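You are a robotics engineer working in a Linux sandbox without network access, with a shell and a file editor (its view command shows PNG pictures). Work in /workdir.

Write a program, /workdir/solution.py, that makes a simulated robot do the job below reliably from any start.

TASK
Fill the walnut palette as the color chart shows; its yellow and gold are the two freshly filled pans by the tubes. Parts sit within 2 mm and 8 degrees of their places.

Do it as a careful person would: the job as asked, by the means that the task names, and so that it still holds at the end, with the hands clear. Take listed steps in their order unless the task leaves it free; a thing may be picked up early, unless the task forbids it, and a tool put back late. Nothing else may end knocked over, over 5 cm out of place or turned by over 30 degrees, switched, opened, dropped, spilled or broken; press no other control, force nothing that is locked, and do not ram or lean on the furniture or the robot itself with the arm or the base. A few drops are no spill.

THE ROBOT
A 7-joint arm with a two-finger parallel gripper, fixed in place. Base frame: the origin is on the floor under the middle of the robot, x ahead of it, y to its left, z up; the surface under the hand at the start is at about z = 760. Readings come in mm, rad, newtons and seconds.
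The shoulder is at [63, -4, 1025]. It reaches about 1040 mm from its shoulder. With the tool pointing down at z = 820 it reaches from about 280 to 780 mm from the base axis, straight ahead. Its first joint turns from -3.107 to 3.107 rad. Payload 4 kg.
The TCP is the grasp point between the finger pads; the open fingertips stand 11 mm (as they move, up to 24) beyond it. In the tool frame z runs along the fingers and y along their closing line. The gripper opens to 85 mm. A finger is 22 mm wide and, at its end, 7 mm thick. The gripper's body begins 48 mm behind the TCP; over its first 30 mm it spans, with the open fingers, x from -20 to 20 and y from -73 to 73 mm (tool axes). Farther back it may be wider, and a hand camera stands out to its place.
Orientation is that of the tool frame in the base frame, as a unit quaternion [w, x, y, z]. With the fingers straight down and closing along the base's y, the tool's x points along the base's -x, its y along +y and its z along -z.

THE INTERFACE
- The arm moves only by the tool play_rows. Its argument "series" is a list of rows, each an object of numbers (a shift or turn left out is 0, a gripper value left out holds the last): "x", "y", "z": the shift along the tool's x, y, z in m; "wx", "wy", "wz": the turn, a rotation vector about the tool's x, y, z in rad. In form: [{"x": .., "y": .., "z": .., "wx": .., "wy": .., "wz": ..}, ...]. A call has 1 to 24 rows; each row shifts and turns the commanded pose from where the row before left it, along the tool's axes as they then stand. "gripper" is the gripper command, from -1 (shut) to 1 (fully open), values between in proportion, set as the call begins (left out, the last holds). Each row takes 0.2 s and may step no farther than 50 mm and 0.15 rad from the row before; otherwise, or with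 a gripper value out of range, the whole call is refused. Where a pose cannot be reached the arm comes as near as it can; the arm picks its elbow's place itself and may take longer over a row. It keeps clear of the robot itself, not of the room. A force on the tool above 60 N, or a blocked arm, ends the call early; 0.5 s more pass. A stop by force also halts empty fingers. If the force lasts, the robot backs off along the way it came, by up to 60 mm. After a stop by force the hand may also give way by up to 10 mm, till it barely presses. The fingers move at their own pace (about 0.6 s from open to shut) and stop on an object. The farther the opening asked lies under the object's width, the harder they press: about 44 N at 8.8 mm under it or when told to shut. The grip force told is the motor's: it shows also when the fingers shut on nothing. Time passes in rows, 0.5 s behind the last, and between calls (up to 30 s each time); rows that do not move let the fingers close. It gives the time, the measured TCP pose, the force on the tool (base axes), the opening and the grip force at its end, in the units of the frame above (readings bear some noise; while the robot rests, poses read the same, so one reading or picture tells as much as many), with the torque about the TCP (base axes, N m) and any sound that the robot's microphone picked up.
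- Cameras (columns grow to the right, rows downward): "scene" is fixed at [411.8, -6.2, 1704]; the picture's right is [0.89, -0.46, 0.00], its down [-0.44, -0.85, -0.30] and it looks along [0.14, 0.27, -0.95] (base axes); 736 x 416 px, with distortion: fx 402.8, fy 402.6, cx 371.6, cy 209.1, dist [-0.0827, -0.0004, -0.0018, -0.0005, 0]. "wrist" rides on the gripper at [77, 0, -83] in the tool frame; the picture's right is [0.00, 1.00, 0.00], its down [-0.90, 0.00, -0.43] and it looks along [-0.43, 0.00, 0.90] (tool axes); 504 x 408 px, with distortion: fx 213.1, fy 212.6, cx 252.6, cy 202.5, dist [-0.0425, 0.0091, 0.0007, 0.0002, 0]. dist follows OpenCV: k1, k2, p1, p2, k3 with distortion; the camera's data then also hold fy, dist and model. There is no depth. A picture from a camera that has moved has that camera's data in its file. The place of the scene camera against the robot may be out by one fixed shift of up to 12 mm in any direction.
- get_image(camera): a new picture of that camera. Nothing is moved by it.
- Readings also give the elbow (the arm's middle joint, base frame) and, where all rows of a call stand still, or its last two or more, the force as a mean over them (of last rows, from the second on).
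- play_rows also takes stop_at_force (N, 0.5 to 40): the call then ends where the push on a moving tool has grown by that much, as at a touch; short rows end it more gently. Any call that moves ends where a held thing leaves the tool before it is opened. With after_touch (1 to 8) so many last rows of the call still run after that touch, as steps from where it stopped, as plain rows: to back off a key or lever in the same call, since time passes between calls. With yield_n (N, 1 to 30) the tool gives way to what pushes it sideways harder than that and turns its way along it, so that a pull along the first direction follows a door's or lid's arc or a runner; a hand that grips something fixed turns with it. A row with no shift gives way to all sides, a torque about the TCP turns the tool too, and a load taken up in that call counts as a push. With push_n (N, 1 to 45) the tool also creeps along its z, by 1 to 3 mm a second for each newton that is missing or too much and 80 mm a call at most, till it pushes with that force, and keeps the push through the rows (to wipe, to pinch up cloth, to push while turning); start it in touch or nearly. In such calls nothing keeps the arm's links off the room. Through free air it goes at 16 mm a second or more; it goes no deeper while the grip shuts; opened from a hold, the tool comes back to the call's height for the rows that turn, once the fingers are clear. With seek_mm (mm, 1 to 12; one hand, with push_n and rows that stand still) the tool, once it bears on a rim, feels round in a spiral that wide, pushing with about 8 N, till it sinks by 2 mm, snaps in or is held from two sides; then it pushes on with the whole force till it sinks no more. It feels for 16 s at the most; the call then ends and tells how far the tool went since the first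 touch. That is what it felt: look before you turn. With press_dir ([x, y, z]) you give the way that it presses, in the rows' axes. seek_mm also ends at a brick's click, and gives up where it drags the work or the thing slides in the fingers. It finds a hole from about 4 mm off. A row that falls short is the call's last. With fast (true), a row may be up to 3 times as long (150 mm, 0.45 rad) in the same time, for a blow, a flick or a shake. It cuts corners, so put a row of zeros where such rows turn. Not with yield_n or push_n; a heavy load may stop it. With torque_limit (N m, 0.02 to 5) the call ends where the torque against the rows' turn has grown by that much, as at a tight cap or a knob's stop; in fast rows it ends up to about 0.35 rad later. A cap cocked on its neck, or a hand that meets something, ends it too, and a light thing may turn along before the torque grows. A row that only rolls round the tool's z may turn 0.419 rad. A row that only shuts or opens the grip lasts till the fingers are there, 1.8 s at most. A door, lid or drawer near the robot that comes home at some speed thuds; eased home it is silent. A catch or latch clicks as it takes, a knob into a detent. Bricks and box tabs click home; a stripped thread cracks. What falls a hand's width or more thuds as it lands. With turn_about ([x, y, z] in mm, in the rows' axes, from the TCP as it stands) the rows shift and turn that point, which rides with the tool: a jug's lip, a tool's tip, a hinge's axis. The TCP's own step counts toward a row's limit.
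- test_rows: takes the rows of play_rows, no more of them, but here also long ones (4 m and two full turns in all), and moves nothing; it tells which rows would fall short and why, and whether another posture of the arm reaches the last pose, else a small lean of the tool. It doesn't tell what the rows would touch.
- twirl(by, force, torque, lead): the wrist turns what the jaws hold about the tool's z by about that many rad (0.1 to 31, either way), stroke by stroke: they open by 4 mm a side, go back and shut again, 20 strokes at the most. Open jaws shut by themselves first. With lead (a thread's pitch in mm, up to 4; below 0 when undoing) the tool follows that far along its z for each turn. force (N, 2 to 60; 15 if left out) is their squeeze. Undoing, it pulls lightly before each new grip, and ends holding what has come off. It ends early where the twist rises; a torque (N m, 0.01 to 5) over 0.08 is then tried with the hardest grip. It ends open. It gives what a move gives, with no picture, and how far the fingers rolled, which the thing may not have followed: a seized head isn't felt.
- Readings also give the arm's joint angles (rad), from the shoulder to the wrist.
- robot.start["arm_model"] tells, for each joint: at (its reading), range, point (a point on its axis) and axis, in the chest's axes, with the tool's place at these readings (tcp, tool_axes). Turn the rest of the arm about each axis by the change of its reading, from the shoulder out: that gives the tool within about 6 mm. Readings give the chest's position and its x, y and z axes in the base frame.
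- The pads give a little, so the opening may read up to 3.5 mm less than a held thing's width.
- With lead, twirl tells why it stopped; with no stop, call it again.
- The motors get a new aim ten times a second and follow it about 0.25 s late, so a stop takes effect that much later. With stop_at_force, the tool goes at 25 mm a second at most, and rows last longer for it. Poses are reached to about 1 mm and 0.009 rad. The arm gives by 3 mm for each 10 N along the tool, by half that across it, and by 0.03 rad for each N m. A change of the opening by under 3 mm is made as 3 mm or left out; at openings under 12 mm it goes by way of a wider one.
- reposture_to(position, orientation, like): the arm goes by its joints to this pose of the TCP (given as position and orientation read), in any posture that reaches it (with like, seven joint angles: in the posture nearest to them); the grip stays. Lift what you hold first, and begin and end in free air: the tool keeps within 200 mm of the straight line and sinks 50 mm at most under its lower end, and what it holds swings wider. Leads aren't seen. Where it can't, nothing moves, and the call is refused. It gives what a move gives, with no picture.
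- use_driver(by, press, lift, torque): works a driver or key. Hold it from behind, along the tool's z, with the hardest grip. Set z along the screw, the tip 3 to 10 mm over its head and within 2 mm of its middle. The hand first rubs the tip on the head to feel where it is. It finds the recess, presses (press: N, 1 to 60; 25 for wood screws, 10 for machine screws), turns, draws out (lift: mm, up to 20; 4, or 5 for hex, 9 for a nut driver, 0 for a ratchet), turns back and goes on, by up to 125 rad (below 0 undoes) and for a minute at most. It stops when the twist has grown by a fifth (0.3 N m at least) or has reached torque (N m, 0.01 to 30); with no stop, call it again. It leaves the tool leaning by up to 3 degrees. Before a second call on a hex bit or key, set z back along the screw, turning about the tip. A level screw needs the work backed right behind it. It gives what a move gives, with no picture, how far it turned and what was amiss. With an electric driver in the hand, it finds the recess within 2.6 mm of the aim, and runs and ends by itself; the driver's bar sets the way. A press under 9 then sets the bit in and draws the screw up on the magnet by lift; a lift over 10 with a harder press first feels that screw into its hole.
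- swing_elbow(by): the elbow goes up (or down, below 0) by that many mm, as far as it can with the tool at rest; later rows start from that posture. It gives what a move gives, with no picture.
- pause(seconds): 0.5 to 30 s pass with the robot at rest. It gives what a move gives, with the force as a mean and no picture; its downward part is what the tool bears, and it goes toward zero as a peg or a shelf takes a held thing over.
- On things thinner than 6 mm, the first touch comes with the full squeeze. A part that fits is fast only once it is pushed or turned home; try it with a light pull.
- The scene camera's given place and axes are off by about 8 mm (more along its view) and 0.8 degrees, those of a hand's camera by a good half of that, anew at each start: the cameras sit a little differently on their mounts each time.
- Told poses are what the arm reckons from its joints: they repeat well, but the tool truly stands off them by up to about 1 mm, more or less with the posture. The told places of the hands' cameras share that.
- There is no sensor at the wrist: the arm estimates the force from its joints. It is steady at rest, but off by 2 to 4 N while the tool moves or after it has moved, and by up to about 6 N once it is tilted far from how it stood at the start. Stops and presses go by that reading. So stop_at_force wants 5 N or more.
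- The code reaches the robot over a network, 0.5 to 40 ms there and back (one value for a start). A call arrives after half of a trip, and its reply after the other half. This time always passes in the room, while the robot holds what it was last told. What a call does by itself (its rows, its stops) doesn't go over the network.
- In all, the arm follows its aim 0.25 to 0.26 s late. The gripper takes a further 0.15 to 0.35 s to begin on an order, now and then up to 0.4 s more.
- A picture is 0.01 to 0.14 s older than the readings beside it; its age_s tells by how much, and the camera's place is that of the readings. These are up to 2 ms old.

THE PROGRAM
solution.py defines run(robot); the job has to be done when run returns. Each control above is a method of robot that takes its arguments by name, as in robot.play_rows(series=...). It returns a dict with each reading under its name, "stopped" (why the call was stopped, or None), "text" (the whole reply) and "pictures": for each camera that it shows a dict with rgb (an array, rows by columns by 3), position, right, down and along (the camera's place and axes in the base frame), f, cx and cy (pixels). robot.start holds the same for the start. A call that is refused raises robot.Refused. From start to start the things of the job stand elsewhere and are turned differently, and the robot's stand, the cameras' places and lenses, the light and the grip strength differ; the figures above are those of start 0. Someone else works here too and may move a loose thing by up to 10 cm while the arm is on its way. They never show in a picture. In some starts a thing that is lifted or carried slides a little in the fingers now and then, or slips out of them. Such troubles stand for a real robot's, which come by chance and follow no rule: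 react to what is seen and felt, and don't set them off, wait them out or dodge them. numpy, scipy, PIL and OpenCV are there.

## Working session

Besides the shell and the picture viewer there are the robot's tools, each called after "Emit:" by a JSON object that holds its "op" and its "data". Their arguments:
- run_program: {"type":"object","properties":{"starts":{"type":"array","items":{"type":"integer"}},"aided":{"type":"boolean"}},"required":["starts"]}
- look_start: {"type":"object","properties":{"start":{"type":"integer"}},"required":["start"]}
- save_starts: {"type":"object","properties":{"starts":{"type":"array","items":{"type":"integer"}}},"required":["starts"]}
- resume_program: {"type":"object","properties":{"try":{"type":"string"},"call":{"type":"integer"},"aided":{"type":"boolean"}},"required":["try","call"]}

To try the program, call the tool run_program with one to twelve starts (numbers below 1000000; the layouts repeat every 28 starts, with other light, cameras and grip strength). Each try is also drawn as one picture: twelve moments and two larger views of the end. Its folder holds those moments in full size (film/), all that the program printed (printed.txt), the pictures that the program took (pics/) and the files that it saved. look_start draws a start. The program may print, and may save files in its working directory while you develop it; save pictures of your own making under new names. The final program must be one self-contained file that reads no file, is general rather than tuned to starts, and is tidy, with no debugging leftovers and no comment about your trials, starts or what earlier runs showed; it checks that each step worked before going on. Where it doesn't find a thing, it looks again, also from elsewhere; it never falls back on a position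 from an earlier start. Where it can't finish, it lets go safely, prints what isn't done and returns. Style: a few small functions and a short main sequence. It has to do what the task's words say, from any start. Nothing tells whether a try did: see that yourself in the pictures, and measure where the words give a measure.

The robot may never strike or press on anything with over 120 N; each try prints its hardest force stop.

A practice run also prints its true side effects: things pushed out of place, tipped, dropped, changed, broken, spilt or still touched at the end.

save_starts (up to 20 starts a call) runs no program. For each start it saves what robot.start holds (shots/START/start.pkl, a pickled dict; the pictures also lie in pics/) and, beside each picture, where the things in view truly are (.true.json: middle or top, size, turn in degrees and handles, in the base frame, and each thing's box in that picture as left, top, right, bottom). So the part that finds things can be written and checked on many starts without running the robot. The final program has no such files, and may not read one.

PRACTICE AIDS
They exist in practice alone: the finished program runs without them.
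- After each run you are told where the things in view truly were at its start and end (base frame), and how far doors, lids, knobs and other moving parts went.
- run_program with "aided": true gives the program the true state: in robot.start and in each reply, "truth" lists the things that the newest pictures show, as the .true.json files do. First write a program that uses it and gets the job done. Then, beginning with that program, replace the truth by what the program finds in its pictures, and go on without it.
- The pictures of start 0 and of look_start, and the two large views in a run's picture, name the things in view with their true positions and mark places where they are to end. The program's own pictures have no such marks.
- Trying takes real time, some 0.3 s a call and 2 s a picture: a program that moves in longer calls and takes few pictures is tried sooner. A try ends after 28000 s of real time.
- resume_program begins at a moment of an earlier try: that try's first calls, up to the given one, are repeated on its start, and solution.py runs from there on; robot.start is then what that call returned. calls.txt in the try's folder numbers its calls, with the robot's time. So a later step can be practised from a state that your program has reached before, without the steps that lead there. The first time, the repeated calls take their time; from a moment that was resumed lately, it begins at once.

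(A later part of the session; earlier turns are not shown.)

View /tmp/a.png

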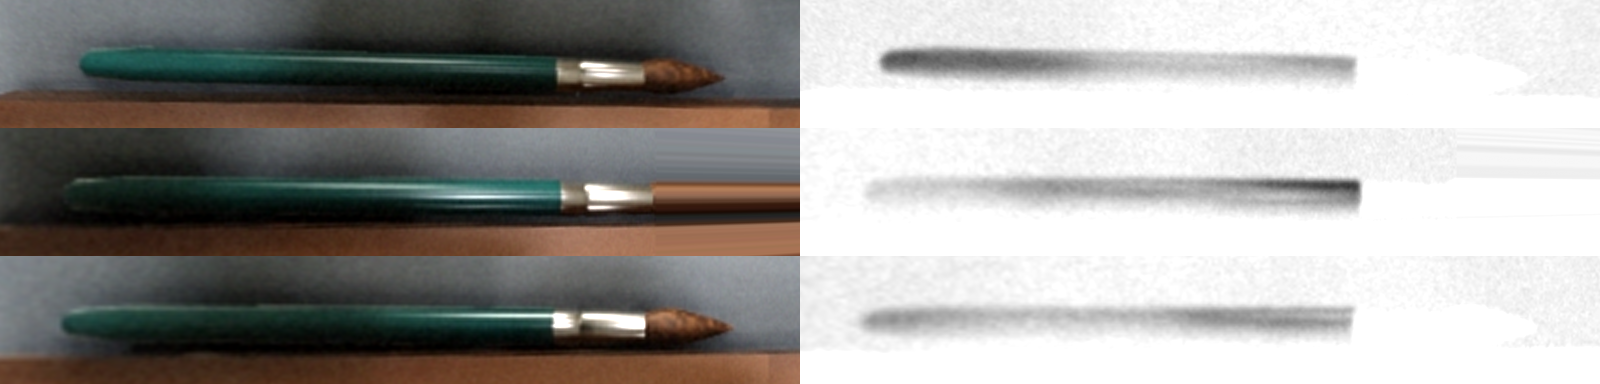

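```bash
cd /workdir; cp final_v1.py solution.py; wc -l dev/p*.py; cat dev/p1_base.py
```

```text
  326 dev/p1_base.py
  255 dev/p2_palette.py
  258 dev/p3_parts.py
  519 dev/p4_job.py
   54 dev/p5_main.py
 1412 total
"""Fill the walnut watercolor palette as its color chart shows.

Lengths are in mm, poses are 4 x 4 matrices. A hand pose has the tool's axes
and its origin between the tips of the nearly shut fingers.
"""
from collections import namedtuple

import cv2
import numpy as np
from scipy.ndimage import gaussian_filter1d
from scipy.optimize import least_squares
from scipy.spatial.transform import Rotation

UP = np.array([0.0, 0.0, 1.0])

# The robot.
TIP = 23.7                        # fingertips beyond the TCP
WRIST = 333.0                     # wrist centre behind the fingertips
SHOULDER = np.array([60.0, 0.0, 1025.0])
WRIST_RANGE = (262.0, 726.0)      # usable distances from shoulder to wrist centre
FULL_OPENING = 85.0
FINGER_WIDTH, FINGER_THICKNESS = 22.0, 7.0

# The desk and the palette. The palette's frame lies in the middle of its top,
# x to the chart's right and y to the chart's top.
NOMINAL_DESK = 760.0
MAT_THICKNESS = 6.0
PALETTE_SIZE = (245.2, 111.0, 16.0)
RECESS_DEPTH, BEVEL, POCKET_PLAY, PITCH = 5.0, 1.0, 1.2, 22.0
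WELL_CENTRE, WELL_RADIUS = (93.5, 18.0), 19.7
GROOVE_CENTRE, GROOVE_SIZE = (-16.0, -40.8), (172.4, 10.6)

# The parts. A part's frame lies in the middle of its top, with the axes that
# the palette has once the part is in its place.
HALF, WHOLE, RIM = (16.0, 19.0, 10.0), (19.0, 30.0, 10.0), 1.2
DISH, DISH_TAPER = (42.0, 42.0, 17.0), 3.0
BRUSH = (168.0, 9.0, 9.0)
HANDLE_END, FERRULE_END = 39.0, 60.5

# The chart, row by row from the left.
Pocket = namedtuple("Pocket", "centre size")
POCKETS = {
    name: Pocket((x + PITCH * k, y), size)
    for names, x, y, size in (
        ("yellow gold scarlet rose violet cobalt olive slate", -101.0, 38.0, HALF),
        ("lemon orange crimson prussian turquoise emerald chestnut black", -101.0, -2.2, WHOLE),
        ("buff mint", 83.8, -29.8, HALF))
    for k, name in enumerate(names.split())}

WET = ("yellow", "gold")

# The paints' colors, as a share of the white of the pan's rim.
PAINTS = {
    "yellow": (1.01, 0.56, 0.06), "gold": (0.21, 0.10, 0.09), "scarlet": (0.88, 0.20, 0.19),
    "rose": (0.97, 0.54, 0.75), "violet": (0.45, 0.23, 0.62), "cobalt": (0.24, 0.49, 0.87),
    "olive": (0.56, 0.69, 0.22), "slate": (0.59, 0.63, 0.68), "lemon": (1.06, 0.99, 0.21),
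    "orange": (1.02, 0.55, 0.23), "crimson": (0.79, 0.17, 0.22), "prussian": (0.20, 0.30, 0.70),
    "turquoise": (0.22, 0.71, 0.72), "emerald": (0.25, 0.56, 0.30), "chestnut": (0.63, 0.35, 0.23),
    "black": (0.18, 0.18, 0.19), "buff": (0.98, 0.90, 0.70), "mint": (0.44, 0.89, 0.81),
    "empty": (0.24, 0.23, 0.23)}


class Trouble(Exception):
    """A step did not work out."""


class Lost(Trouble):
    """A thing is not found."""


# ---------------------------------------------------------------- geometry

def pose(position=(0, 0, 0), turn=(0, 0, 0)):
    result = np.eye(4)
    result[:3, :3] = Rotation.from_rotvec(turn).as_matrix()
    result[:3, 3] = position
    return result


def shifted(frame, by):
    return pose(by) @ frame


def apply(frame, points):
    return np.asarray(points, float) @ frame[:3, :3].T + frame[:3, 3]


def inverse(frame):
    return np.linalg.inv(frame)


def apart(a, b):
    """The level distance between two poses."""
    return np.linalg.norm(a[:2, 3] - b[:2, 3])


def turn_of(frame):
    return Rotation.from_matrix(frame[:3, :3]).as_rotvec()


def heading(frame):
    return np.arctan2(frame[1, 0], frame[0, 0])


def tilt(frame):
    return np.arccos(min(abs(frame[2, 2]), 1))


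def wrap(angle, period=2 * np.pi):
    return (angle + period / 2) % period - period / 2


def unit(vectors):
    return vectors / np.maximum(np.linalg.norm(vectors, axis=-1, keepdims=True), 1e-9)


def turn_between(a, b):
    return unit(np.cross(a, b)) * np.arccos(np.clip(a @ b, -1, 1))


def azimuth(position):
    return np.arctan2(position[1] - SHOULDER[1], position[0] - SHOULDER[0])


def hand_pose(position, yaw, lean=(0, 0, 0)):
    """Fingers down but for the lean, with the camera's side toward yaw."""
    return pose(position, lean) @ pose(turn=yaw * UP) @ pose(turn=(np.pi, 0, 0))


def yaw_and_lean(hand):
    """The yaw is counted so that the last joint stays inside its range."""
    lean = turn_between(-UP, hand[:3, 2])
    outward = azimuth(hand[:3, 3])
    return outward + wrap(heading(pose(turn=-lean) @ hand) - outward), lean


def twist(hand):
    """How far the last joint stands from the middle of its range."""
    return abs(yaw_and_lean(hand)[0] - azimuth(hand[:3, 3]))


def within_reach(hand):
    """The hand pose, leant about the fingertips just enough to be reached."""
    for _ in range(20):
        wrist = apply(hand, (0, 0, -WRIST)) - SHOULDER
        span = np.linalg.norm(wrist)
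        excess = span - np.clip(span, *WRIST_RANGE)
        if abs(excess) < 0.1:
            break
        tips = hand[:3, 3]
        hand = pose(tips, unit(np.cross(wrist, UP)) * excess / WRIST) @ shifted(hand, -tips)
    return hand


def path(start, goal, step):
    """Reachable hand poses along the straight line, one for each row."""
    (yaw0, lean0), (yaw1, lean1) = yaw_and_lean(start), yaw_and_lean(goal)
    shift = goal[:3, 3] - start[:3, 3]
    turn = abs(yaw1 - yaw0) + np.linalg.norm(lean1 - lean0)
    count = int(max(np.linalg.norm(shift) / step, turn / 0.12)) + 1
    return [within_reach(hand_pose(start[:3, 3] + k * shift, yaw0 + k * (yaw1 - yaw0),
                                   lean0 + k * (lean1 - lean0)))
            for k in np.arange(1, count + 1) / count]


# ---------------------------------------------------------------- camera

NOMINAL_MOUNT = (pose((77.0, 0.0, -82.3 - TIP), (0, np.radians(-25.5), 0))
                 @ pose(turn=np.pi / 2 * UP))


def told_camera(picture):
    axes = np.transpose([picture["right"], picture["down"], picture["along"]])
    return pose(picture["position"], Rotation.from_matrix(axes).as_rotvec())


class View:
    """A picture; one of the wrist camera comes with the arm that took it."""

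    def __init__(self, picture, arm=None):
        self.rgb = picture["rgb"].astype(np.float32)
        self.focal = np.array([picture["f"], picture["fy"]])
        self.centre = np.array([picture["cx"], picture["cy"]])
        self.dist = np.array(picture["dist"], float)
        if arm:
            self.hand, self.camera, self.opening = arm.hand, arm.hand @ arm.mount, arm.opening
        else:
            self.hand, self.camera, self.opening = None, told_camera(picture), None

    def pixels(self, points, camera=None):
        local = apply(inverse(self.camera if camera is None else camera), points)
        flat = np.clip(local[..., :2] / np.maximum(local[..., 2:], 1.0), -2, 2)
        x, y = flat[..., 0], flat[..., 1]
        k1, k2, p1, p2, k3 = self.dist
        r2 = x * x + y * y
        gain = 1 + r2 * (k1 + r2 * (k2 + r2 * k3))
        bent = np.stack([x * gain + 2 * p1 * x * y + p2 * (r2 + 2 * x * x),
                         y * gain + 2 * p2 * x * y + p1 * (r2 + 2 * y * y)], -1)
        return bent * self.focal + self.centre

    def on_plane(self, pixels, z):
        flat = ((np.asarray(pixels, float) - self.centre) / self.focal).reshape(-1, 1, 2)
        flat = cv2.undistortPoints(flat, np.eye(3), self.dist).reshape(-1, 2)
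        rays = np.c_[flat, np.ones(len(flat))] @ self.camera[:3, :3].T
        eye = self.camera[:3, 3]
        return eye + rays * (z - eye[2]) / np.minimum(rays[:, 2:], -1e-3)

    def shows(self, pixels):
        """Which pixels lie in the picture and clear of the gripper."""
        height, width = self.rgb.shape[:2]
        inside = np.all((pixels > 1) & (pixels < (width - 2, height - 2)), axis=-1)
        if self.opening is None:
            return inside
        x, y = np.moveaxis((pixels - self.centre) / self.focal, -1, 0)
        between = (abs(x) < self.opening / 250 - 0.04) & (y < 0.55)
        return inside & ((y < 0.04 + self.opening / 1100) | between)

    def sample(self, pixels, image=None):
        grid = pixels.reshape(len(pixels), -1, 2).astype(np.float32)
        image = self.rgb if image is None else image
        values = cv2.remap(image, grid, None, cv2.INTER_CUBIC, borderMode=cv2.BORDER_REPLICATE)
        return values.reshape(pixels.shape[:-1] + image.shape[2:])

    def top_view(self, frame, xs, ys):
        """The colors on a grid in the frame's plane, and which of them are seen."""
        x, y = np.meshgrid(xs, ys)
        pixels = self.pixels(apply(frame, np.stack([x, y, 0 * x], -1)))
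        return self.sample(pixels), self.shows(pixels)


# ---------------------------------------------------------------- arm

class Arm:
    """Moves the hand and takes its pictures."""

    def __init__(self, robot):
        self.robot = robot
        self.reading = robot.start
        self.aim = self.hand
        self.mount = inverse(self.hand) @ told_camera(robot.start["pictures"]["wrist"])

    @property
    def hand(self):
        w, x, y, z = self.reading["orientation"]
        turn = Rotation.from_quat([x, y, z, w]).as_rotvec()
        return pose(self.reading["position"], turn) @ pose(TIP * UP)

    @property
    def opening(self):
        return self.reading["gripper_width"]

    def look(self):
        return View(self.robot.get_image(camera="wrist")["pictures"]["wrist"], self)

    def look_from_above(self):
        return View(self.robot.get_image(camera="scene")["pictures"]["scene"])

    def rows_to(self, goal, step):
        rows = []
        for hand in path(self.aim, goal, step):
            change = pose(TIP * UP) @ inverse(self.aim) @ hand @ pose(-TIP * UP)
            parts = int(max(np.linalg.norm(change[:3, 3]) / 49,
                            np.linalg.norm(turn_of(change)) / 0.149)) + 1
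            row = np.r_[change[:3, 3] / 1000, turn_of(change)] / parts
            rows += [dict(zip(("x", "y", "z", "wx", "wy", "wz"), map(float, row)))] * parts
            self.aim = (self.aim @ np.linalg.matrix_power(
                pose(-TIP * UP) @ pose(row[:3] * 1000, row[3:]) @ pose(TIP * UP), parts))
        return rows

    def play(self, rows, **options):
        """Plays the rows and tells whether they ran out. The next rows mend what is missed."""
        for first in range(0, len(rows), 24):
            self.reading = self.robot.play_rows(series=rows[first:first + 24], **options)
            if self.reading["stopped"]:
                break
        stopped, miss = self.reading["stopped"], inverse(self.aim) @ self.hand
        self.aim[:3, 3] = self.hand[:3, 3]
        if (stopped and "stop_at_force" not in options) or np.linalg.norm(turn_of(miss)) > 0.02:
            self.aim = self.hand
        return not stopped and np.linalg.norm(miss[:3, 3]) < 6

    def move(self, *goals, opening=None, step=40, exact=True):
        rows = [row for goal in goals for row in self.rows_to(goal, step)]
        options = {} if opening is None else {"gripper": 2 * opening / FULL_OPENING - 1}
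        if not self.play(rows + [{"x": 0.0}], **options) and (exact or self.reading["stopped"]):
            raise Trouble(f"a move fell short ({self.reading['stopped'] or 'out of reach'})")

    def look_from(self, hand, opening=None):
        self.move(hand, opening=opening, exact=False)
        return self.look()

    def feel(self, goal, forces=(5, 9), step=1.5):
        """Moves slowly till it touches, heeding a light touch only if a firmer one confirms it.

        Tells how far above the goal the hand has stopped.
        """
        for force in forces:
            self.play(self.rows_to(goal, step), stop_at_force=force)
            short = self.hand[2, 3] - goal[2, 3]
            if short < 0.8:
                break
        return short

    def set_opening(self, opening):
        self.play([{"x": 0.0}] * 2, gripper=2 * opening / FULL_OPENING - 1)

    def take_posture(self):
        """Brings the elbow up and the last joint to the middle of its range."""
        outward = azimuth(self.aim[:3, 3])
        tips = SHOULDER + 400 * np.array([np.cos(outward), np.sin(outward), 0])
        goal = hand_pose(tips, outward)
        x, y, z, w = Rotation.from_rotvec(turn_of(goal)).as_quat()
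        try:
            self.reading = self.robot.reposture_to(
                position=list(tips + TIP * UP), orientation=[w, x, y, z],
                like=[outward, 0.3, 0.0, 1.5, 0.0, 1.35, 0.0])
        except self.robot.Refused:
            self.reading = self.robot.swing_elbow(by=300)
        self.aim = self.hand


def camera_over(position, yaw):
    """The upright hand pose that puts the camera at this position."""
    return hand_pose(position, yaw) @ pose(-NOMINAL_MOUNT[:3, 3])
```

```bash
cd /workdir; cat dev/p3_parts.py
```

```text
# ---------------------------------------------------------------- seeing the parts

# shade(rgb) is the image in which the outline shows, sharp to so many pixels. spread
# is how far a first guess may be off, grip the fingertips' place in the part and
# seat the part's place in the palette.
Part = namedtuple("Part", "size outline shade sharp spread grip seat")
Sighting = namedtuple("Sighting", "name frame doubt")
MOST_DOUBT = 5.0


def seat(centre, size):
    return pose((*centre, size[2] - RECESS_DEPTH))


def handle_outline():
    """The sides of the brush's handle, its butt and its step to the ferrule."""
    butt, radius = -BRUSH[0] / 2, BRUSH[1] / 2
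    sides = rectangle((-15, 0), (100, BRUSH[1]), 8, -radius)
    ends = Outline(np.array([(butt, 0, -radius), (HANDLE_END, 0, 0)] * 4),
                   np.array([(-1.0, 0, 0), (1.0, 0, 0)] * 4))
    return joined([subset(sides, sides.normals[:, 1] != 0), ends])


def darkness(rgb):
    return -whiteness(rgb)


# A wet pan is held high, so that it goes down to its pocket's floor with no jolt to the palette.
PARTS = {name: Part(size, rectangle((0, 0), np.subtract(size, RIM), 2.5), whiteness, 0.8,
                    (2, 2, 5, 0.4, 0.4, 0.15), (0, 0, -4.3 if name in WET else -6.0),
                    seat(centre, size))
         for name, (centre, size) in POCKETS.items()}
PARTS["brush"] = Part(BRUSH, handle_outline(), lambda rgb: np.minimum(rgb[..., 0] - rgb[..., 1], 0),
                      1.4, (4, 2, 5, 0.001, 0.05, 0.05), (-12, 0, -7.5), seat(GROOVE_CENTRE, BRUSH))
PARTS["dish"] = Part(DISH, circle((0, 0), DISH[0] / 2, 40), darkness, 1.0,
                     (2, 2, 5, 0.3, 0.3, 0.001), (0, 0, -11.0), seat(WELL_CENTRE, DISH))
JOB = tuple(PARTS)

# A fallen pan shows as a white box. It lies with its paint toward its x, or down.
Fallen = namedtuple("Fallen", "pan posture")
PARTS.update({Fallen(pan, posture): Part(box, rectangle((0, 0), box, 2.5), darkness, 1.4,
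                                         (2, 2, 5, 0.3, 0.3, 0.15), (0, 0, -depth), None)
              for pan in (HALF, WHOLE)
              for posture, box, depth in (("side", (pan[2], pan[1], pan[0]), 7),
                                          ("end", (pan[2], pan[0], pan[1]), 7),
                                          ("face", pan, 4.2))})
FALLEN = tuple(name for name in PARTS if name not in JOB)


def silhouette(part, eye):
    """The outline of a solid's top, but of its foot where that stands out as the eye sees it."""
    top, normals = part.outline
    foot = top - part.size[2] * UP - DISH_TAPER * (part.size == DISH) * normals
    projected = eye + (foot - eye) * eye[2] / (eye[2] + part.size[2])
    stands_out = ((projected - top) * normals).sum(axis=1, keepdims=True) > 0
    return Outline(np.where(stands_out, foot, top), normals)


def fit_part(views, name, guess, spread, reaches):
    """The part's frame near the guess, and by how much its edges are missed (1 is just a hit).

    While the reach is wide, a pan's paint and a solid's silhouette tell its top from its walls.
    """
    part = PARTS[name]
    shades = {view: part.shade(view.rgb) for view in views}

    def place(change, view):
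        return view.camera, guess @ pose(change[:3], change[3:])

    def match(view, camera, frame, reach):
        outlines = [(part.outline, name in POCKETS)]
        if reach >= 2 and name in POCKETS:
            outlines.append((rectangle((0, 0), np.subtract(part.size, 2 * RIM + 0.4), 2.5), False))
        elif reach >= 2 and name != "brush":
            outlines = [(silhouette(part, apply(inverse(frame), camera[:3, 3])), False)]
        return joined([find_edges(view, camera, frame, outline, shades[view], reach, ridge)
                       for outline, ridge in outlines])

    change, misses = fit_outline(views, place, match, spread, reaches)
    return place(change, views[0])[1], misses / part.sharp


def misfit(misses):
    """From 0, where all edges are hit exactly, to 1, where none is hit."""
    return np.minimum(misses, 1).mean() if len(misses) else 1.0


def measure(views, name, guesses):
    """The part's frame that fits the views best, and the share of its edges that agree."""
    part = PARTS[name]
    fits = [fit_part(views, name, guess, part.spread, (5, 4, 2.5, 2)) for guess in guesses]
    frame, rough = min(fits, key=lambda fit: misfit(fit[1]))
    frame, misses = fit_part(views, name, frame, part.spread, (1.5, 1.5 * part.sharp))
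    debug("measure", name, frame[:3, 3].round(1), np.degrees(tilt(frame)).round(1), round(min(agreement(misses, 1), agreement(rough, 1)), 2), len(guesses))
    return frame, min(agreement(rough, 1), agreement(misses, 1))


def level_guesses(name, guess):
    """A half pan may be guessed a quarter turn off."""
    return [guess] + [slid(guess, (0, 0, np.pi / 2))] * (PARTS[name].size == HALF)


def slanting_guesses(name, guess):
    """Frames of a part that may lie higher or lower than guessed, and lean on something."""
    half = PARTS[name].size[2] / 2 * UP
    leans = [0 * UP, *0.6 * circle((0, 0), 1, 4).normals]
    return [guess @ pose(rise * UP - half, turn * UP) @ pose(turn=lean) @ pose(half)
            for rise in (-2.5, 6) for lean in leans
            for turn in (0, np.pi / 4 if name == "dish" else np.pi / 2)]


def white_masks(view):
    """What is white, from bright to dim and then against its surroundings, at double size."""
    white = cv2.resize(whiteness(view.rgb), None, fx=2, fy=2, interpolation=cv2.INTER_CUBIC)
    white = cv2.GaussianBlur(white, (0, 0), 0.8)
    for level in np.geomspace(230, 25, 36):
        yield np.uint8(white > level)
    for blur in (12, 5):
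        around = cv2.GaussianBlur(white, (0, 0), blur)
        for factor in (1.3, 1.15, 1.05):
            yield np.uint8(white > factor * around + 2)


def white_shapes(view, ground):
    """Outlines of white at the height of a pan's rim: is it a hole, its frame, size and fill."""
    for mask in white_masks(view):
        contours, tree = cv2.findContours(mask, cv2.RETR_CCOMP, cv2.CHAIN_APPROX_SIMPLE)
        for k, contour in enumerate(contours):
            pixels = contour[:, 0] / 2 - 0.25
            if 150 < cv2.contourArea(contour) < 40000 and view.shows(pixels).all():
                z = ground(view, pixels.mean(axis=0)) + HALF[2]
                border = np.float32(view.on_plane(pixels, z)[:, :2])
                centre, size, angle = cv2.minAreaRect(border)
                frame = pose((*centre, z), np.radians(angle + 90 * (size[0] > size[1])) * UP)
                fill = cv2.contourArea(border) / np.prod(size)
                yield tree[0, k, 3] >= 0, frame, np.sort(size), fill


def rim_and_paint(view, frame, size):
    """Colors on lines across a patch's border, its rim's color, and its own against that."""
    border = rectangle((0, 0), size, 2)
    across = border.points[:, None] + border.normals[:, None] * np.arange(-1, 3.6, 0.5)[:, None]
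    colors = view.sample(view.pixels(apply(frame, across)))
    rim = np.median(colors[np.arange(len(colors)), whiteness(colors)[:, :6].argmax(axis=1)], axis=0)
    inside = view.top_view(frame, *np.outer(size - 4, np.linspace(-0.5, 0.5, 9)))[0]
    return colors, rim, inside / np.maximum(rim, 1)


def paint_doubts(view, frame, size):
    """For each paint, how unlike it this patch is in color; none if it has no white rim."""
    colors, rim, paint = rim_and_paint(view, frame, size)
    white = whiteness(colors)
    if (rim.min() < 0.65 * rim.max()
            or np.median(white[:, -1] / (white[:, :6].max(axis=1) + 1)) > 0.75):
        return {}
    color = np.median(paint[whiteness(paint) <= np.median(whiteness(paint))], axis=0)
    uneven = np.median(abs(paint - color).mean(axis=2))
    doubts = {}
    for name, wanted in PAINTS.items():
        gap = color - wanted
        doubts[name] = np.linalg.norm(np.r_[(gap - gap.mean()) / (0.012 + 0.06 * np.ptp(wanted)),
                                            gap.mean() / 0.09, uneven / 0.07])
    return doubts


def pan_doubts(paints, size):
    """For each paint, how unlike a level pan of it a patch is in color and size."""
    def gap(name):
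        return size + RIM - (POCKETS[name].size if name in POCKETS else HALF)[:2]

    return {name: np.linalg.norm(np.r_[doubt, gap(name) / (2.5, 1.8)])
            for name, doubt in paints.items()}


def solids(view, frame, size, fill):
    """The dish and the fallen pans that a white patch, found at a rim's height, may be."""
    for name in ("dish",) if fill < np.pi / 4 + 0.06 else FALLEN:
        *face, height = PARTS[name].size
        top = view.on_plane(view.pixels(frame[:3, 3]), frame[2, 3] - HALF[2] + height)[0]
        seen = size * (view.camera[2, 3] - top[2]) / (view.camera[2, 3] - frame[2, 3])
        gap = abs(seen - face)
        foreshortened = gap.min() < 1.5 and (seen - face).max() < 1.5 and (seen / face).min() > 0.7
        if name == "dish" and gap.max() < 7:
            yield Sighting(name, pose(top), gap.sum() / 3)
        elif name != "dish" and (gap.max() < 2.5 or foreshortened):
            _, rim, inside = rim_and_paint(view, frame, size - 2)
            if rim.min() > 0.65 * rim.max() and np.median(whiteness(inside)) > 0.85:
                yield Sighting(name, pose(top, turn_of(frame)), MOST_DOUBT + gap.sum())


def paint_sightings(patches):
    """The paints that the patches may be. A grey one beside an empty pan may be empty, too.

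    A patch that is no level pan may be a slanting one, which is a doubtful sighting.
    """
    empties = [frame for frame, _, doubts in patches if min(doubts, key=doubts.get) == "empty"]
    for frame, paints, doubts in patches:
        gap = min([apart(frame, empty) for empty in empties], default=np.inf)
        for name, doubt in doubts.items():
            wary = 2 * (name == "slate" and gap < 45)
            if gap > 0 and doubt < min(MOST_DOUBT - wary, min(doubts.values()) + 0.7):
                yield Sighting(name, frame, doubt + wary)
            elif min(doubts.values()) > 3 > paints[name] and not wary:
                yield Sighting(name, frame, MOST_DOUBT + paints[name])


def spot_parts(view, ground):
    """Sightings of the pans and the dish; ground(view, pixel) is the height they stand on."""
    sightings, patches = [], []
    for hole, frame, size, fill in white_shapes(view, ground):
        if hole and 7 < size[0] < 23 and 11 < size[1] < 36 and fill > 0.64:
            if all(apart(frame, patch[0]) > 5 for patch in patches):
                paints = paint_doubts(view, frame, size)
                patches += [(frame, paints, pan_doubts(paints, size))] if paints else []
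        elif not hole and fill > np.pi / 4 - 0.06:
            sightings += solids(view, frame, size, fill)
    return sightings + list(paint_sightings(patches))


def paint_toward_x(views, name, fallen, frame):
    """The frame of a fallen pan, turned by what the best view shows of one of its broad faces."""
    view = max(views, key=lambda view: abs(apply(inverse(frame), view.camera[:3, 3])[0]))
    if apply(inverse(frame), view.camera[:3, 3])[0] < 0:
        frame = slid(frame, (0, 0, np.pi))
    if fallen.posture == "face":
        return frame
    thickness, length, height = PARTS[fallen].size
    face = frame @ pose((thickness / 2, 0, -height / 2), (0, np.pi / 2, 0))
    color = np.median(rim_and_paint(view, face, np.array([height, length]) - RIM)[2], axis=(0, 1))
    painted = np.linalg.norm(color - PAINTS[name]) < np.linalg.norm(color - 1)
    debug("face", color.round(2), painted)
    return frame if painted else slid(frame, (0, 0, np.pi))


def spot_brush(view, middle):
    """Sightings of the brush, by its narrow teal handle, plain ferrule and brown bristles."""
    def maps(rgb, seen):
        narrow = cv2.morphologyEx(tealness(rgb), cv2.MORPH_TOPHAT, np.ones((9, 9)))
        return narrow * seen, brownness(rgb) * seen, ~seen

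    def weights(points):
        x, side = points[..., 0], abs(points[..., 1])
        handle, ferrule = (x > -80) & (x < HANDLE_END), (x > HANDLE_END) & (x < FERRULE_END)
        bristles = (x > FERRULE_END) & (x < 76)
        core, flank = side < 3, (side > 7) & (side < 11)
        plain = mean_over(ferrule & core)
        return (mean_over(handle & core) - 0.6 * mean_over(handle & flank) - 0.5 * plain,
                0.5 * (mean_over(bristles & core) - 0.6 * mean_over(bristles & flank) - plain)
                - 0.3 * mean_over(handle & flank),
                -mean_over((ferrule | bristles) & core))

    score, frame = best_placing(view, middle, 2.0, 160, maps, weights)
    frame, misses = fit_part([view], "brush", shifted(frame, BRUSH[2] / 2 * UP),
                             (4, 3, 1e-3, 1e-3, 1e-3, 0.05), (5, 3, 2))
    debug("brush", score, frame[:3, 3].round(), np.degrees(heading(frame)), misfit(misses))
    return [Sighting("brush", frame, 2 - score + misfit(misses))] if score > 0.6 else []
```

```bash
cd /workdir; cat dev/p4_job.py
```

```text
# ---------------------------------------------------------------- what is known of the desk

CARRY = 20.0                      # the fingertips travel this high above the palette
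VIEW_OPENING, CLEARANCE = 58.0, 7.0
ATTEMPTS, IN_A_ROW = 16, 4        # moves that one part gets, in all and before it has to wait
SPARE_PLACES = ((-185.0, -30.0), (185.0, -30.0))
# How far a survey goes to the palette's sides and front, its height and the hand's turn.
SURVEYS = ((220, -85, 150, 0), (245, -165, 165, -0.3), (280, -120, 185, 0.3))


def alike(a, b):
    return a.name == b.name and apart(a.frame, b.frame) < 15


class Desk:
    """The palette's pose, the parts seated in it, the one held, and where the others were seen."""

    def __init__(self, arm, palette):
        self.arm = arm
        self.palette = palette
        self.filled = {}              # the frames of the seated parts, in the palette's frame
        self.hold = None
        self.handled = {}             # where the hand last had to do with a part
        self.sightings = []
        self.surveys = 0
        self.attempts = dict.fromkeys(JOB, 0)
        self.failed_sightings, self.failed_grips = [], []
        self.inspected = True         # nothing was touched since the palette was last inspected

    @property
    def mat(self):
        return self.palette[2, 3] - PALETTE_SIZE[2]

    @property
    def to_do(self):
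        return [name for name in JOB if name not in self.filled and self.attempts[name] < ATTEMPTS]

    def on_palette(self, points, margin=0):
        return beyond(apply(inverse(self.palette), points), PALETTE_SIZE) < margin

    def ground(self, view, pixel):
        """The height of what a pan that shows at this pixel stands on."""
        top = self.palette[2, 3] - RECESS_DEPTH / 2
        return top if self.on_palette(view.on_plane(pixel, top + HALF[2])[0]) else self.mat

    def carried(self, hand):
        """The hand at the height where it, and what it holds, pass over everything."""
        z = self.palette[2, 3] + CARRY
        if self.hold:
            part = PARTS[self.hold.shape]
            z += max(part.size[2] + part.grip[2] - 4, 0)
        return shifted(hand, (z - hand[2, 3]) * UP)

    def over(self, u, v, height, turn=0.0):
        """The hand that has the camera over this point of the palette's frame."""
        yaw = heading(self.palette) + np.pi / 2 + turn
        return camera_over(apply(self.palette, (u, v, height)), yaw)

    def follow_palette(self, view, least=0.55):
        covered = {self.hold.name: None} if self.hold else {}
        palette, share = fit_palette(view, self.palette, self.filled | covered, 1.5, (2.9, 1.5, 1))
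        debug("follow", palette[:2, 3].round(1), np.degrees(heading(palette)).round(2), round(share, 2))
        if share < least:
            raise Trouble("the palette is not where it was")
        self.palette = palette

    def check_palette(self):
        try:
            self.follow_palette(self.arm.look_from(self.over(0, 45, 170), FULL_OPENING), 0.75)
        except Trouble:
            self.palette = find_palette(self.arm, self.palette[2, 3], self.filled,
                                        near=self.palette[:3, 3])

    def loose_parts(self, view):
        """Sightings of parts, but for those that are known to be seated."""
        seats = [self.palette @ frame for frame in self.filled.values()]
        return [sighting for sighting in spot_parts(view, self.ground)
                if all(apart(sighting.frame, place) > 8 for place in seats)]

    def survey(self):
        """Looks over the whole work area, each time from somewhat other places."""
        side, front, height, turn = SURVEYS[self.surveys % len(SURVEYS)]
        self.surveys += 1
        self.sightings = []
        for u, v in ((-side, front), (0, front), (side, front), (side, 35), (0, 35), (-side, 35),
                     (30 - side, 160), (0, 160), (side - 30, 160)):
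            view = self.arm.look_from(self.over(u, v, height, turn), FULL_OPENING)
            self.sightings += self.loose_parts(view)
            if "brush" not in self.filled and v < 100:
                self.sightings += spot_brush(view, self.palette @ pose((u, v, -5)))
        if "brush" not in self.filled:
            view = self.arm.look_from(self.over(0, 10, 280, turn))
            self.sightings += spot_brush(view, shifted(self.palette, -5 * UP))

    def likeliest(self, name, sightings=None):
        """The best sighting of a part. Doubtful ones count only near where it was handled."""
        def doubt(sighting):
            fallen = sighting.name in FALLEN and sighting.name.pan == PARTS[name].size
            if sighting.name != name and not fallen:
                return np.inf
            total = sighting.doubt + sum(alike(sighting, other) for other in self.failed_sightings)
            if sighting.doubt < MOST_DOUBT:
                return total
            away = apart(sighting.frame, self.handled[name]) if name in self.handled else np.inf
            return total + away / 40 if away < 200 else np.inf

        best = min(self.sightings if sightings is None else sightings, key=doubt, default=None)
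        return best if best is not None and doubt(best) < np.inf else None

    def forget(self, sighting):
        self.sightings = [other for other in self.sightings if not alike(sighting, other)]

    def note(self, name, frame):
        """Remembers where the hand has left a part."""
        self.handled[name] = frame
        self.sightings = [Sighting(name, frame, 0.0)] + [
            other for other in self.sightings if other.name != name and other.name not in FALLEN]


def facing_outward(frame, name):
    """The yaw along the part's x that twists the wrist least."""
    return azimuth(frame[:3, 3]) if name == "dish" else row_yaw(frame)


def sight(desk, name):
    """Goes to look straight down on a part; returns that view and its sighting there."""
    surveys = desk.surveys
    for _ in range(8):
        while desk.likeliest(name) is None and desk.surveys < surveys + 2:
            desk.check_palette()
            desk.survey()
        guess = desk.likeliest(name)
        if guess is None:
            break
        desk.forget(guess)
        above = apply(guess.frame, (PARTS[name].grip[0], 0, 0))
        above[2] = desk.palette[2, 3] + 130
        view = desk.arm.look_from(camera_over(above, facing_outward(guess.frame, name))
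                                  @ pose((25, 0, 0)), VIEW_OPENING)
        sighting = guess if name == "brush" else desk.likeliest(name, desk.loose_parts(view))
        debug("sight", name, sighting and (sighting.name, round(sighting.doubt, 1), (sighting.frame[:2, 3] - guess.frame[:2, 3]).round()))
        if sighting is not None:
            if apart(sighting.frame, guess.frame) < 25:
                return view, sighting
            desk.sightings.append(sighting._replace(doubt=0.0))
    raise Lost("it is not to be seen")


def levelled(desk, shape, frame):
    """A frame that is nearly level is made so, and put on the mat or desk if it is near them."""
    size = PARTS[shape].size
    rise = 2.0 if desk.on_palette(frame[:3, 3]) else 0.55 * MAT_THICKNESS
    if tilt(frame) > (0.3 if shape in FALLEN else rise / max(size)):
        return frame
    x, y, z = frame[:3, 3]
    for ground in (desk.mat, desk.mat - MAT_THICKNESS):
        if abs(ground + size[2] - z) < 2:
            z = ground + size[2]
    return pose((x, y, z), heading(frame) * UP)


def locate(desk, name):
    """Measures a part from above, from where the hand stands over it and, if need be, from aside.

    Returns the view from above, the shape as which the part lies, and its frame.
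    """
    above, sighting = sight(desk, name)
    views, shape, guess = [above], sighting.name, sighting.frame
    if name == "brush":
        inward = np.sign(apply(inverse(above.hand), desk.palette[:3, 3])[1])
        views.append(desk.arm.look_from(above.hand @ pose((0, 70 * inward, 0))))
    over = hand_pose(apply(guess, PARTS[name].grip), facing_outward(guess, name))
    views.append(desk.arm.look_from(desk.carried(over)))
    frame, share = measure(views, shape, level_guesses(shape, guess))
    if share < 0.93 and name != "brush":
        views += [desk.arm.look_from(above.hand @ pose((0, side, 0))) for side in (-50, 50)]
        frame, share = measure(views, shape, [frame] + slanting_guesses(shape, guess))
    if share < 0.75:
        desk.failed_sightings.append(sighting)
        raise Trouble("its outline is not clear")
    frame = levelled(desk, shape, frame)
    return above, shape, paint_toward_x(views, name, shape, frame) if shape in FALLEN else frame


# ---------------------------------------------------------------- gripping

# frame is the part's frame, turned so that the fingers close along its y: in the base
# frame for a Grip, in the hand's for a Hold. A square grip lets the part go into its
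# place, or a fallen pan be tipped over, as it is held.
Grip = namedtuple("Grip", "shape hand frame turn width square cost")
Hold = namedtuple("Hold", "name shape frame turn width")

FINGERS_DOWN = pose(turn=(np.pi, 0, 0))
MOST_TWIST = 2.9
TIPPING, HEAD_START = 0.96, 0.42  # the hand's lean as it tips a pan, and as it takes one face down


def clutter(desk, view, shape, frame, points):
    """How surely another thing stands at each of these points near a part."""
    part = PARTS[shape]
    local = apply(inverse(frame), points)
    found = 1.0 * (desk.on_palette(points) & (points[..., 2] < desk.palette[2, 3] - 3))
    if shape != "brush":
        def white_at(places):
            return np.median(whiteness(view.sample(view.pixels(apply(frame, places)))))

        rim = part.outline.points - part.outline.normals * (shape not in POCKETS)
        white = max(white_at(rim), 1.8 * white_at(circle((0, 0), 45, 60).points))
        tops = np.concatenate([points[..., :2], np.full_like(points[..., 2:], frame[2, 3])], -1)
        colors = view.sample(view.pixels(tops))
        others = np.clip((whiteness(colors) / white - 0.7) / 0.15, 0, 1)
        others += 0.3 * brownness(colors) * ~desk.on_palette(points, 5)
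        own = (np.linalg.norm(local[..., :2], axis=-1) - DISH[0] / 2 if shape == "dish"
               else beyond(local, part.size))
        found += others * (own > 2)
        brush = desk.likeliest("brush")
        if brush is not None and "brush" not in desk.filled:
            found += beyond(apply(inverse(brush.frame), points), (BRUSH[0], 22)) < 0
    return found


def finger_room(width):
    """Points of the hand's frame that the fingertips need free, with a margin."""
    across = width / 2 + np.arange(0.5, CLEARANCE / 2 + FINGER_THICKNESS + 2)
    along = np.arange(-FINGER_WIDTH / 2 - 1.5, FINGER_WIDTH / 2 + 2)
    x, y = np.meshgrid(along, np.r_[-across, across])
    return np.stack([x, y, 0 * x], -1)


def seating_turn(name):
    """A pan or the dish goes in with the camera toward the palette's middle."""
    return np.pi * (PARTS[name].seat[0, 3] > -10)


def roomy_shifts(desk, name):
    """The shifts of the fingers on a pan that keep them clear of the pans seated beside it."""
    x, y = PARTS[name].seat[:2, 3]
    beside = [pocket for other, pocket in POCKETS.items()
              if other in desk.filled and pocket.centre[1] == y]
    gaps = {shift: min([3.0] + [abs(pocket.centre[0] - x - shift * np.cos(seating_turn(name)))
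                                - (pocket.size[0] + FINGER_WIDTH) / 2 for pocket in beside])
            for shift in (0, -2, 2, -4, 4)}
    return [shift for shift, gap in gaps.items() if gap > max(gaps.values()) - 0.5]


def gripping_hand(shape, frame, turn, shift, pitch):
    """The hand for a grip so turned and shifted; it follows the part's tilt across the fingers."""
    turned = frame @ pose(PARTS[shape].grip) @ pose(turn=turn * UP)
    tips = apply(turned, (shift, 0, 0))
    roll = np.clip(np.arcsin(turned[2, 1]), -0.4, 0.4)
    yaw = wrap(np.arctan2(-turned[0, 1], turned[1, 1]) - azimuth(tips))
    yaw = azimuth(tips) + np.clip(yaw, -MOST_TWIST, MOST_TWIST)
    return within_reach(pose(tips, yaw * UP) @ pose(turn=(roll, pitch, 0)) @ FINGERS_DOWN)


def grips(desk, view, shape, frame):
    """The ways to grip a part, each with what speaks against it."""
    steps = {"brush": 2, "dish": 16}.get(shape, 4)
    for turn in np.arange(steps) * 2 * np.pi / steps:
        crosswise = steps == 4 and abs(np.sin(turn)) > 0.5
        turned, width = frame @ pose(turn=turn * UP), PARTS[shape].size[0 if crosswise else 1]
        for shift in (0, -2, 2, -4, 4, -7, 7) if steps == 4 else (0,):
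            if shape in FALLEN:
                square = ((turn, shift) == (0, 4) and tilt(frame) < 0.3
                          and not desk.on_palette(frame[:3, 3], 10))
                hand = gripping_hand(shape, frame, turn, shift,
                                     HEAD_START * (square and shape.posture == "face"))
            else:
                hand = gripping_hand(shape, frame, turn, shift, 0)
                level = max(tilt(hand), tilt(frame)) < np.radians(12 if shape == "brush" else 2.5)
                square = level and not crosswise and shift in roomy_shifts(desk, shape)
            blocked = clutter(desk, view, shape, frame, apply(hand, finger_room(width))).sum()
            cost = (blocked + 12 * (not square) + 150 * turned[2, 1] ** 2 + abs(shift)
                    + 2 * twist(hand) + 100 * (twist(hand) > 2.6 and shape not in FALLEN))
            yield Grip(shape, hand, turned, turn, width, square, cost)


def choose_grip(desk, view, shape, frame):
    """The best grip, shunning those that are like the ones that failed."""
    def cost(grip):
        likes = [max(1 - apart(grip.hand, hand) / 16, 0) for hand in desk.failed_grips
                 if abs(grip.hand[:3, 1] @ hand[:3, 1]) > 0.95]
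        return grip.cost + 20 * sum(likes)

    grip = min(grips(desk, view, shape, frame), key=cost)
    debug("grip", shape, round(grip.turn, 1), apply(inverse(grip.frame), grip.hand[:3, 3]).round(1), grip.square, round(grip.cost), round(np.degrees(tilt(grip.hand))))
    return grip


def way_out(desk, view, shape, frame):
    """A short level step that takes a loose pan off whatever stands right beside it."""
    if shape not in POCKETS or desk.on_palette(frame[:3, 3]):
        return np.zeros(3)
    around = rectangle((0, 0), np.add(PARTS[shape].size, 7), 2)
    push = -clutter(desk, view, shape, frame, apply(frame, around.points)) @ around.normals
    push = frame[:3, :3] @ push * (1, 1, 0)
    return 3 * push / max(np.linalg.norm(push), 2)


def holding(arm, width):
    return width - 4 < arm.opening < width + 3


def pick(desk, name, grip, step_aside):
    """Grips a part where it lies, draws it aside and lifts it."""
    arm = desk.arm
    depth = -PARTS[grip.shape].grip[2] + FINGER_WIDTH / 2 * np.sin(tilt(grip.hand))
    arm.move(desk.carried(grip.hand @ pose(-(depth + 9) * UP)), opening=grip.width + CLEARANCE)
    arm.move(grip.hand @ pose(-(depth + 9) * UP), step=10)
    arm.move(grip.hand @ pose(-(depth + 3.5) * UP), step=4)
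    desk.note(name, grip.frame @ pose(turn=-grip.turn * UP))
    desk.inspected = False
    short = arm.feel(grip.hand)
    if short > 2.5:
        debug("touched", short)
        raise Trouble("the fingers met something on their way down")
    if short > 0.8:
        arm.move(arm.hand @ pose(-0.8 * UP))
    arm.set_opening(max(grip.width - 10, 0))
    held = inverse(arm.hand) @ grip.frame
    debug("held", held[:3, 3].round(1), round(arm.opening, 1))
    if not holding(arm, grip.width):
        raise Trouble("the fingers did not close on it")
    desk.hold = Hold(name, grip.shape, shifted(held, (0, -held[1, 3], 0)), grip.turn, grip.width)
    if np.linalg.norm(step_aside) > 1:
        debug("aside", step_aside.round(1))
        arm.move(shifted(arm.hand, step_aside + 0.5 * UP), step=1)
    arm.move(desk.carried(arm.hand), step=12)


def let_go(desk):
    """Eases the fingers open and lifts them clear."""
    arm, hold = desk.arm, desk.hold
    if hold:
        part = arm.hand @ hold.frame @ pose(turn=-hold.turn * UP)
        place = np.minimum(part[:3, 3], (np.inf, np.inf, desk.palette[2, 3]))
        desk.note(hold.name, pose(place, heading(part) * UP))
    desk.hold, opening = None, arm.opening
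    for wider in (3.2, CLEARANCE):
        arm.set_opening(min(opening + wider, FULL_OPENING))
    arm.move(desk.carried(arm.hand), step=10, exact=False)


# ---------------------------------------------------------------- putting down

def spare_place(desk, lean):
    """The middle of the roomiest patch of bare mat at the nearer end of the palette."""
    for u, v in sorted(SPARE_PLACES, key=lambda place: apart(
            desk.palette @ pose((*place, 0)), desk.arm.hand)):
        upright = desk.over(u, v + 20, 132)
        tips = np.maximum(upright[:3, 3], desk.carried(upright)[:3, 3])
        desk.arm.move(hand_pose(tips, heading(upright), lean), step=20, exact=False)
        middle = desk.palette @ pose((u, v, -10))
        grid = np.arange(-70.0, 71)
        rgb, seen = desk.arm.look().top_view(middle, grid, grid)
        rgb = cv2.GaussianBlur(rgb, (0, 0), 1)
        plain = np.ptp(rgb, axis=-1) < 0.3 * rgb.max(axis=-1)
        step = cv2.morphologyEx(whiteness(rgb), cv2.MORPH_GRADIENT, np.ones((5, 5)))
        bare = np.pad(seen & plain & (step < 0.3 * whiteness(rgb)), 1)
        room = cv2.distanceTransform(np.uint8(bare), cv2.DIST_L2, 5)[1:-1, 1:-1]
        row, column = np.unravel_index(room.argmax(), room.shape)
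        debug("spare", room.max(), u + grid[column], v + grid[row])
        if room.max() > 25:
            break
    if desk.hold.name == "brush":  # it takes the mat's whole depth
        row = len(grid) // 2
    return np.r_[apply(middle, (grid[column], grid[row], 0))[:2], desk.mat]


def tipping_hand(place, yaw):
    """The hand leant far over, camera up, as near to this yaw as leaves the arm room."""
    def merit(turn):
        wrist = apply(hands[turn], (0, 0, -WRIST))
        return min(np.linalg.norm(wrist - SHOULDER), 360) - 10 * abs(turn)

    hands = {turn: hand_pose(place, yaw + turn) @ pose(turn=(0, TIPPING, 0))
             for turn in np.radians(np.arange(-90, 91, 15))}
    return hands[max(hands, key=merit)]


def set_down(desk, tip=False):
    """Lays the held part on a bare patch of the mat, level or tipped over, to be gripped anew."""
    arm, hold, size = desk.arm, desk.hold, PARTS[desk.hold.shape].size
    yaw = heading(desk.palette) + np.pi / 2
    lean = turn_between((hand_pose((0, 0, 0), yaw) @ hold.frame)[:3, 2], UP)
    lean *= 0 if tip else min(1, 0.3 / (np.linalg.norm(lean) + 1e-9))
    place = spare_place(desk, lean)
    hand = tipping_hand(place, yaw) if tip else hand_pose(place, yaw, lean)
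    corners = np.array([(x, y, -1) for x in (-0.5, 0.5) for y in (-0.5, 0.5)]) * size
    if hold.width != size[1]:
        corners = corners[:, (1, 0, 2)]
    hand = shifted(hand, (desk.mat - 1 - apply(hand @ hold.frame, corners)[:, 2].min()) * UP)
    arm.move(desk.carried(hand), shifted(hand, 10 * UP), step=15)
    arm.feel(hand)
    debug("down", arm.hand[:3, 3].round(1), np.round(arm.reading["joint angles"], 1))
    let_go(desk)


def seating_hand(desk):
    """The hand that has the held part in its place."""
    hold = desk.hold
    turn = hold.turn if hold.name == "brush" else seating_turn(hold.name)
    return desk.palette @ PARTS[hold.name].seat @ pose(turn=turn * UP) @ inverse(hold.frame)


def insert(desk):
    """Lowers the held part till it, or the fingers, nearly bear on the palette."""
    arm = desk.arm
    for _ in range(2):
        arm.move(desk.carried(seating_hand(desk)), step=15 if desk.hold.name in WET else 35)
        view = arm.look()
        desk.follow_palette(view)
        debug_drift(view, desk.hold)
        home = seating_hand(desk)
        for height in (12, 7.5):
            arm.move(shifted(home, height * UP), step=5)
        lowest = home[2, 3] - FINGER_WIDTH / 2 * np.sin(tilt(home))
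        goal = shifted(home, max(desk.palette[2, 3] - lowest, 0.9) * UP)
        short = arm.feel(goal)
        debug("insert", desk.hold.name, (goal[:3, 3] - arm.hand[:3, 3]).round(1), round(arm.hand[2, 3] - home[2, 3], 1), np.round(arm.reading["wrist_force"]))
        if short < 1.5:
            return
        arm.move(desk.carried(goal), step=8)
    raise Trouble("it does not go into its place")


def in_place(desk, name, frame):
    """Whether a part with this frame lies in its place."""
    off = inverse(desk.palette @ PARTS[name].seat) @ frame
    turn = {"dish": 0, "brush": wrap(heading(off))}.get(name, wrap(heading(off), np.pi))
    return (abs(off[:3, 3]) < 2).all() and max(abs(turn), tilt(off)) < np.radians(7)


def seen_seated(desk, view, name):
    """Whether the view shows a part in its place; if so, it is put down as filled."""
    frame, misses = fit_part([view], name, desk.palette @ PARTS[name].seat,
                             (2, 2, 1e-3, 1e-4, 1e-4, 0.05), (3, 1.5, 1.5 * PARTS[name].sharp))
    debug("seated", name, (inverse(desk.palette @ PARTS[name].seat) @ frame)[:3, 3].round(1), round(agreement(misses, 1), 2), len(misses))
    if agreement(misses, 1) < 0.8 or not in_place(desk, name, frame):
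        return False
    desk.filled[name] = inverse(desk.palette) @ frame
    return True


# ---------------------------------------------------------------- the job

def next_part(desk):
    """First what lies about on the palette, last the wet pans, which a jolt would upset.

    Of the rest, half pans come first, beginning with those on the spare places. The others
    follow in the chart's order, so that no whole pan has to go between two others.
    """
    def rank(name):
        sighting, spare = desk.likeliest(name), np.inf
        if sighting is not None and PARTS[name].size == HALF:
            spare = min(apart(sighting.frame, desk.palette @ pose((*place, 0)))
                        for place in SPARE_PLACES)
        astray = sighting is not None and desk.on_palette(sighting.frame[:3, 3])
        near_home = astray and apart(sighting.frame, desk.palette @ PARTS[name].seat) < 3
        return not astray, near_home, name in WET, desk.attempts[name] // IN_A_ROW, spare

    return min(desk.to_do, key=rank)


def attempt(desk, name):
    """Moves a part once: into its place if it can be gripped squarely, else onto the mat."""
    view, shape, frame = locate(desk, name)
    if shape == name and in_place(desk, name, frame):
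        desk.filled[name] = PARTS[name].seat
        return
    grip = choose_grip(desk, view, shape, frame)
    desk.failed_grips.append(grip.hand)
    pick(desk, name, grip, way_out(desk, view, shape, frame))
    desk.failed_grips.pop()
    if shape != name or not grip.square:
        set_down(desk, tip=grip.square)
        return
    insert(desk)
    let_go(desk)
    desk.note(name, desk.palette @ PARTS[name].seat)
    view = desk.arm.look_from(desk.carried(desk.arm.hand), FULL_OPENING)
    desk.follow_palette(view)
    if not seen_seated(desk, view, name):
        raise Trouble("it is not seen in its place")


def free_hand(desk):
    """Puts down what the hand still holds, and lifts it clear."""
    arm = desk.arm
    arm.play([{"x": 0.0}] * 2)
    if desk.hold and holding(arm, desk.hold.width):
        arm.move(desk.carried(arm.hand), step=12, exact=False)
        set_down(desk)
    else:
        let_go(desk)


def inspect(desk):
    """Looks along the palette and strikes off the parts that are not seen in their places."""
    desk.check_palette()
    unchecked = list(desk.filled)
    for u in (-110, -45, 20, 85):
        view = desk.arm.look_from(desk.over(u, 50, 130), FULL_OPENING)
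        desk.follow_palette(view, 0)
        unchecked = [name for name in unchecked
                     if abs(u - PARTS[name].seat[0, 3]) > 66 or not seen_seated(desk, view, name)]
    for name in unchecked:
        del desk.filled[name]
        desk.note(name, desk.palette @ PARTS[name].seat)
    desk.inspected = True


def recover(desk):
    """Frees the hand, also if the part slips on the way, and sees what the mishap has done."""
    try:
        free_hand(desk)
    except Trouble:
        free_hand(desk)
    inspect(desk)
```

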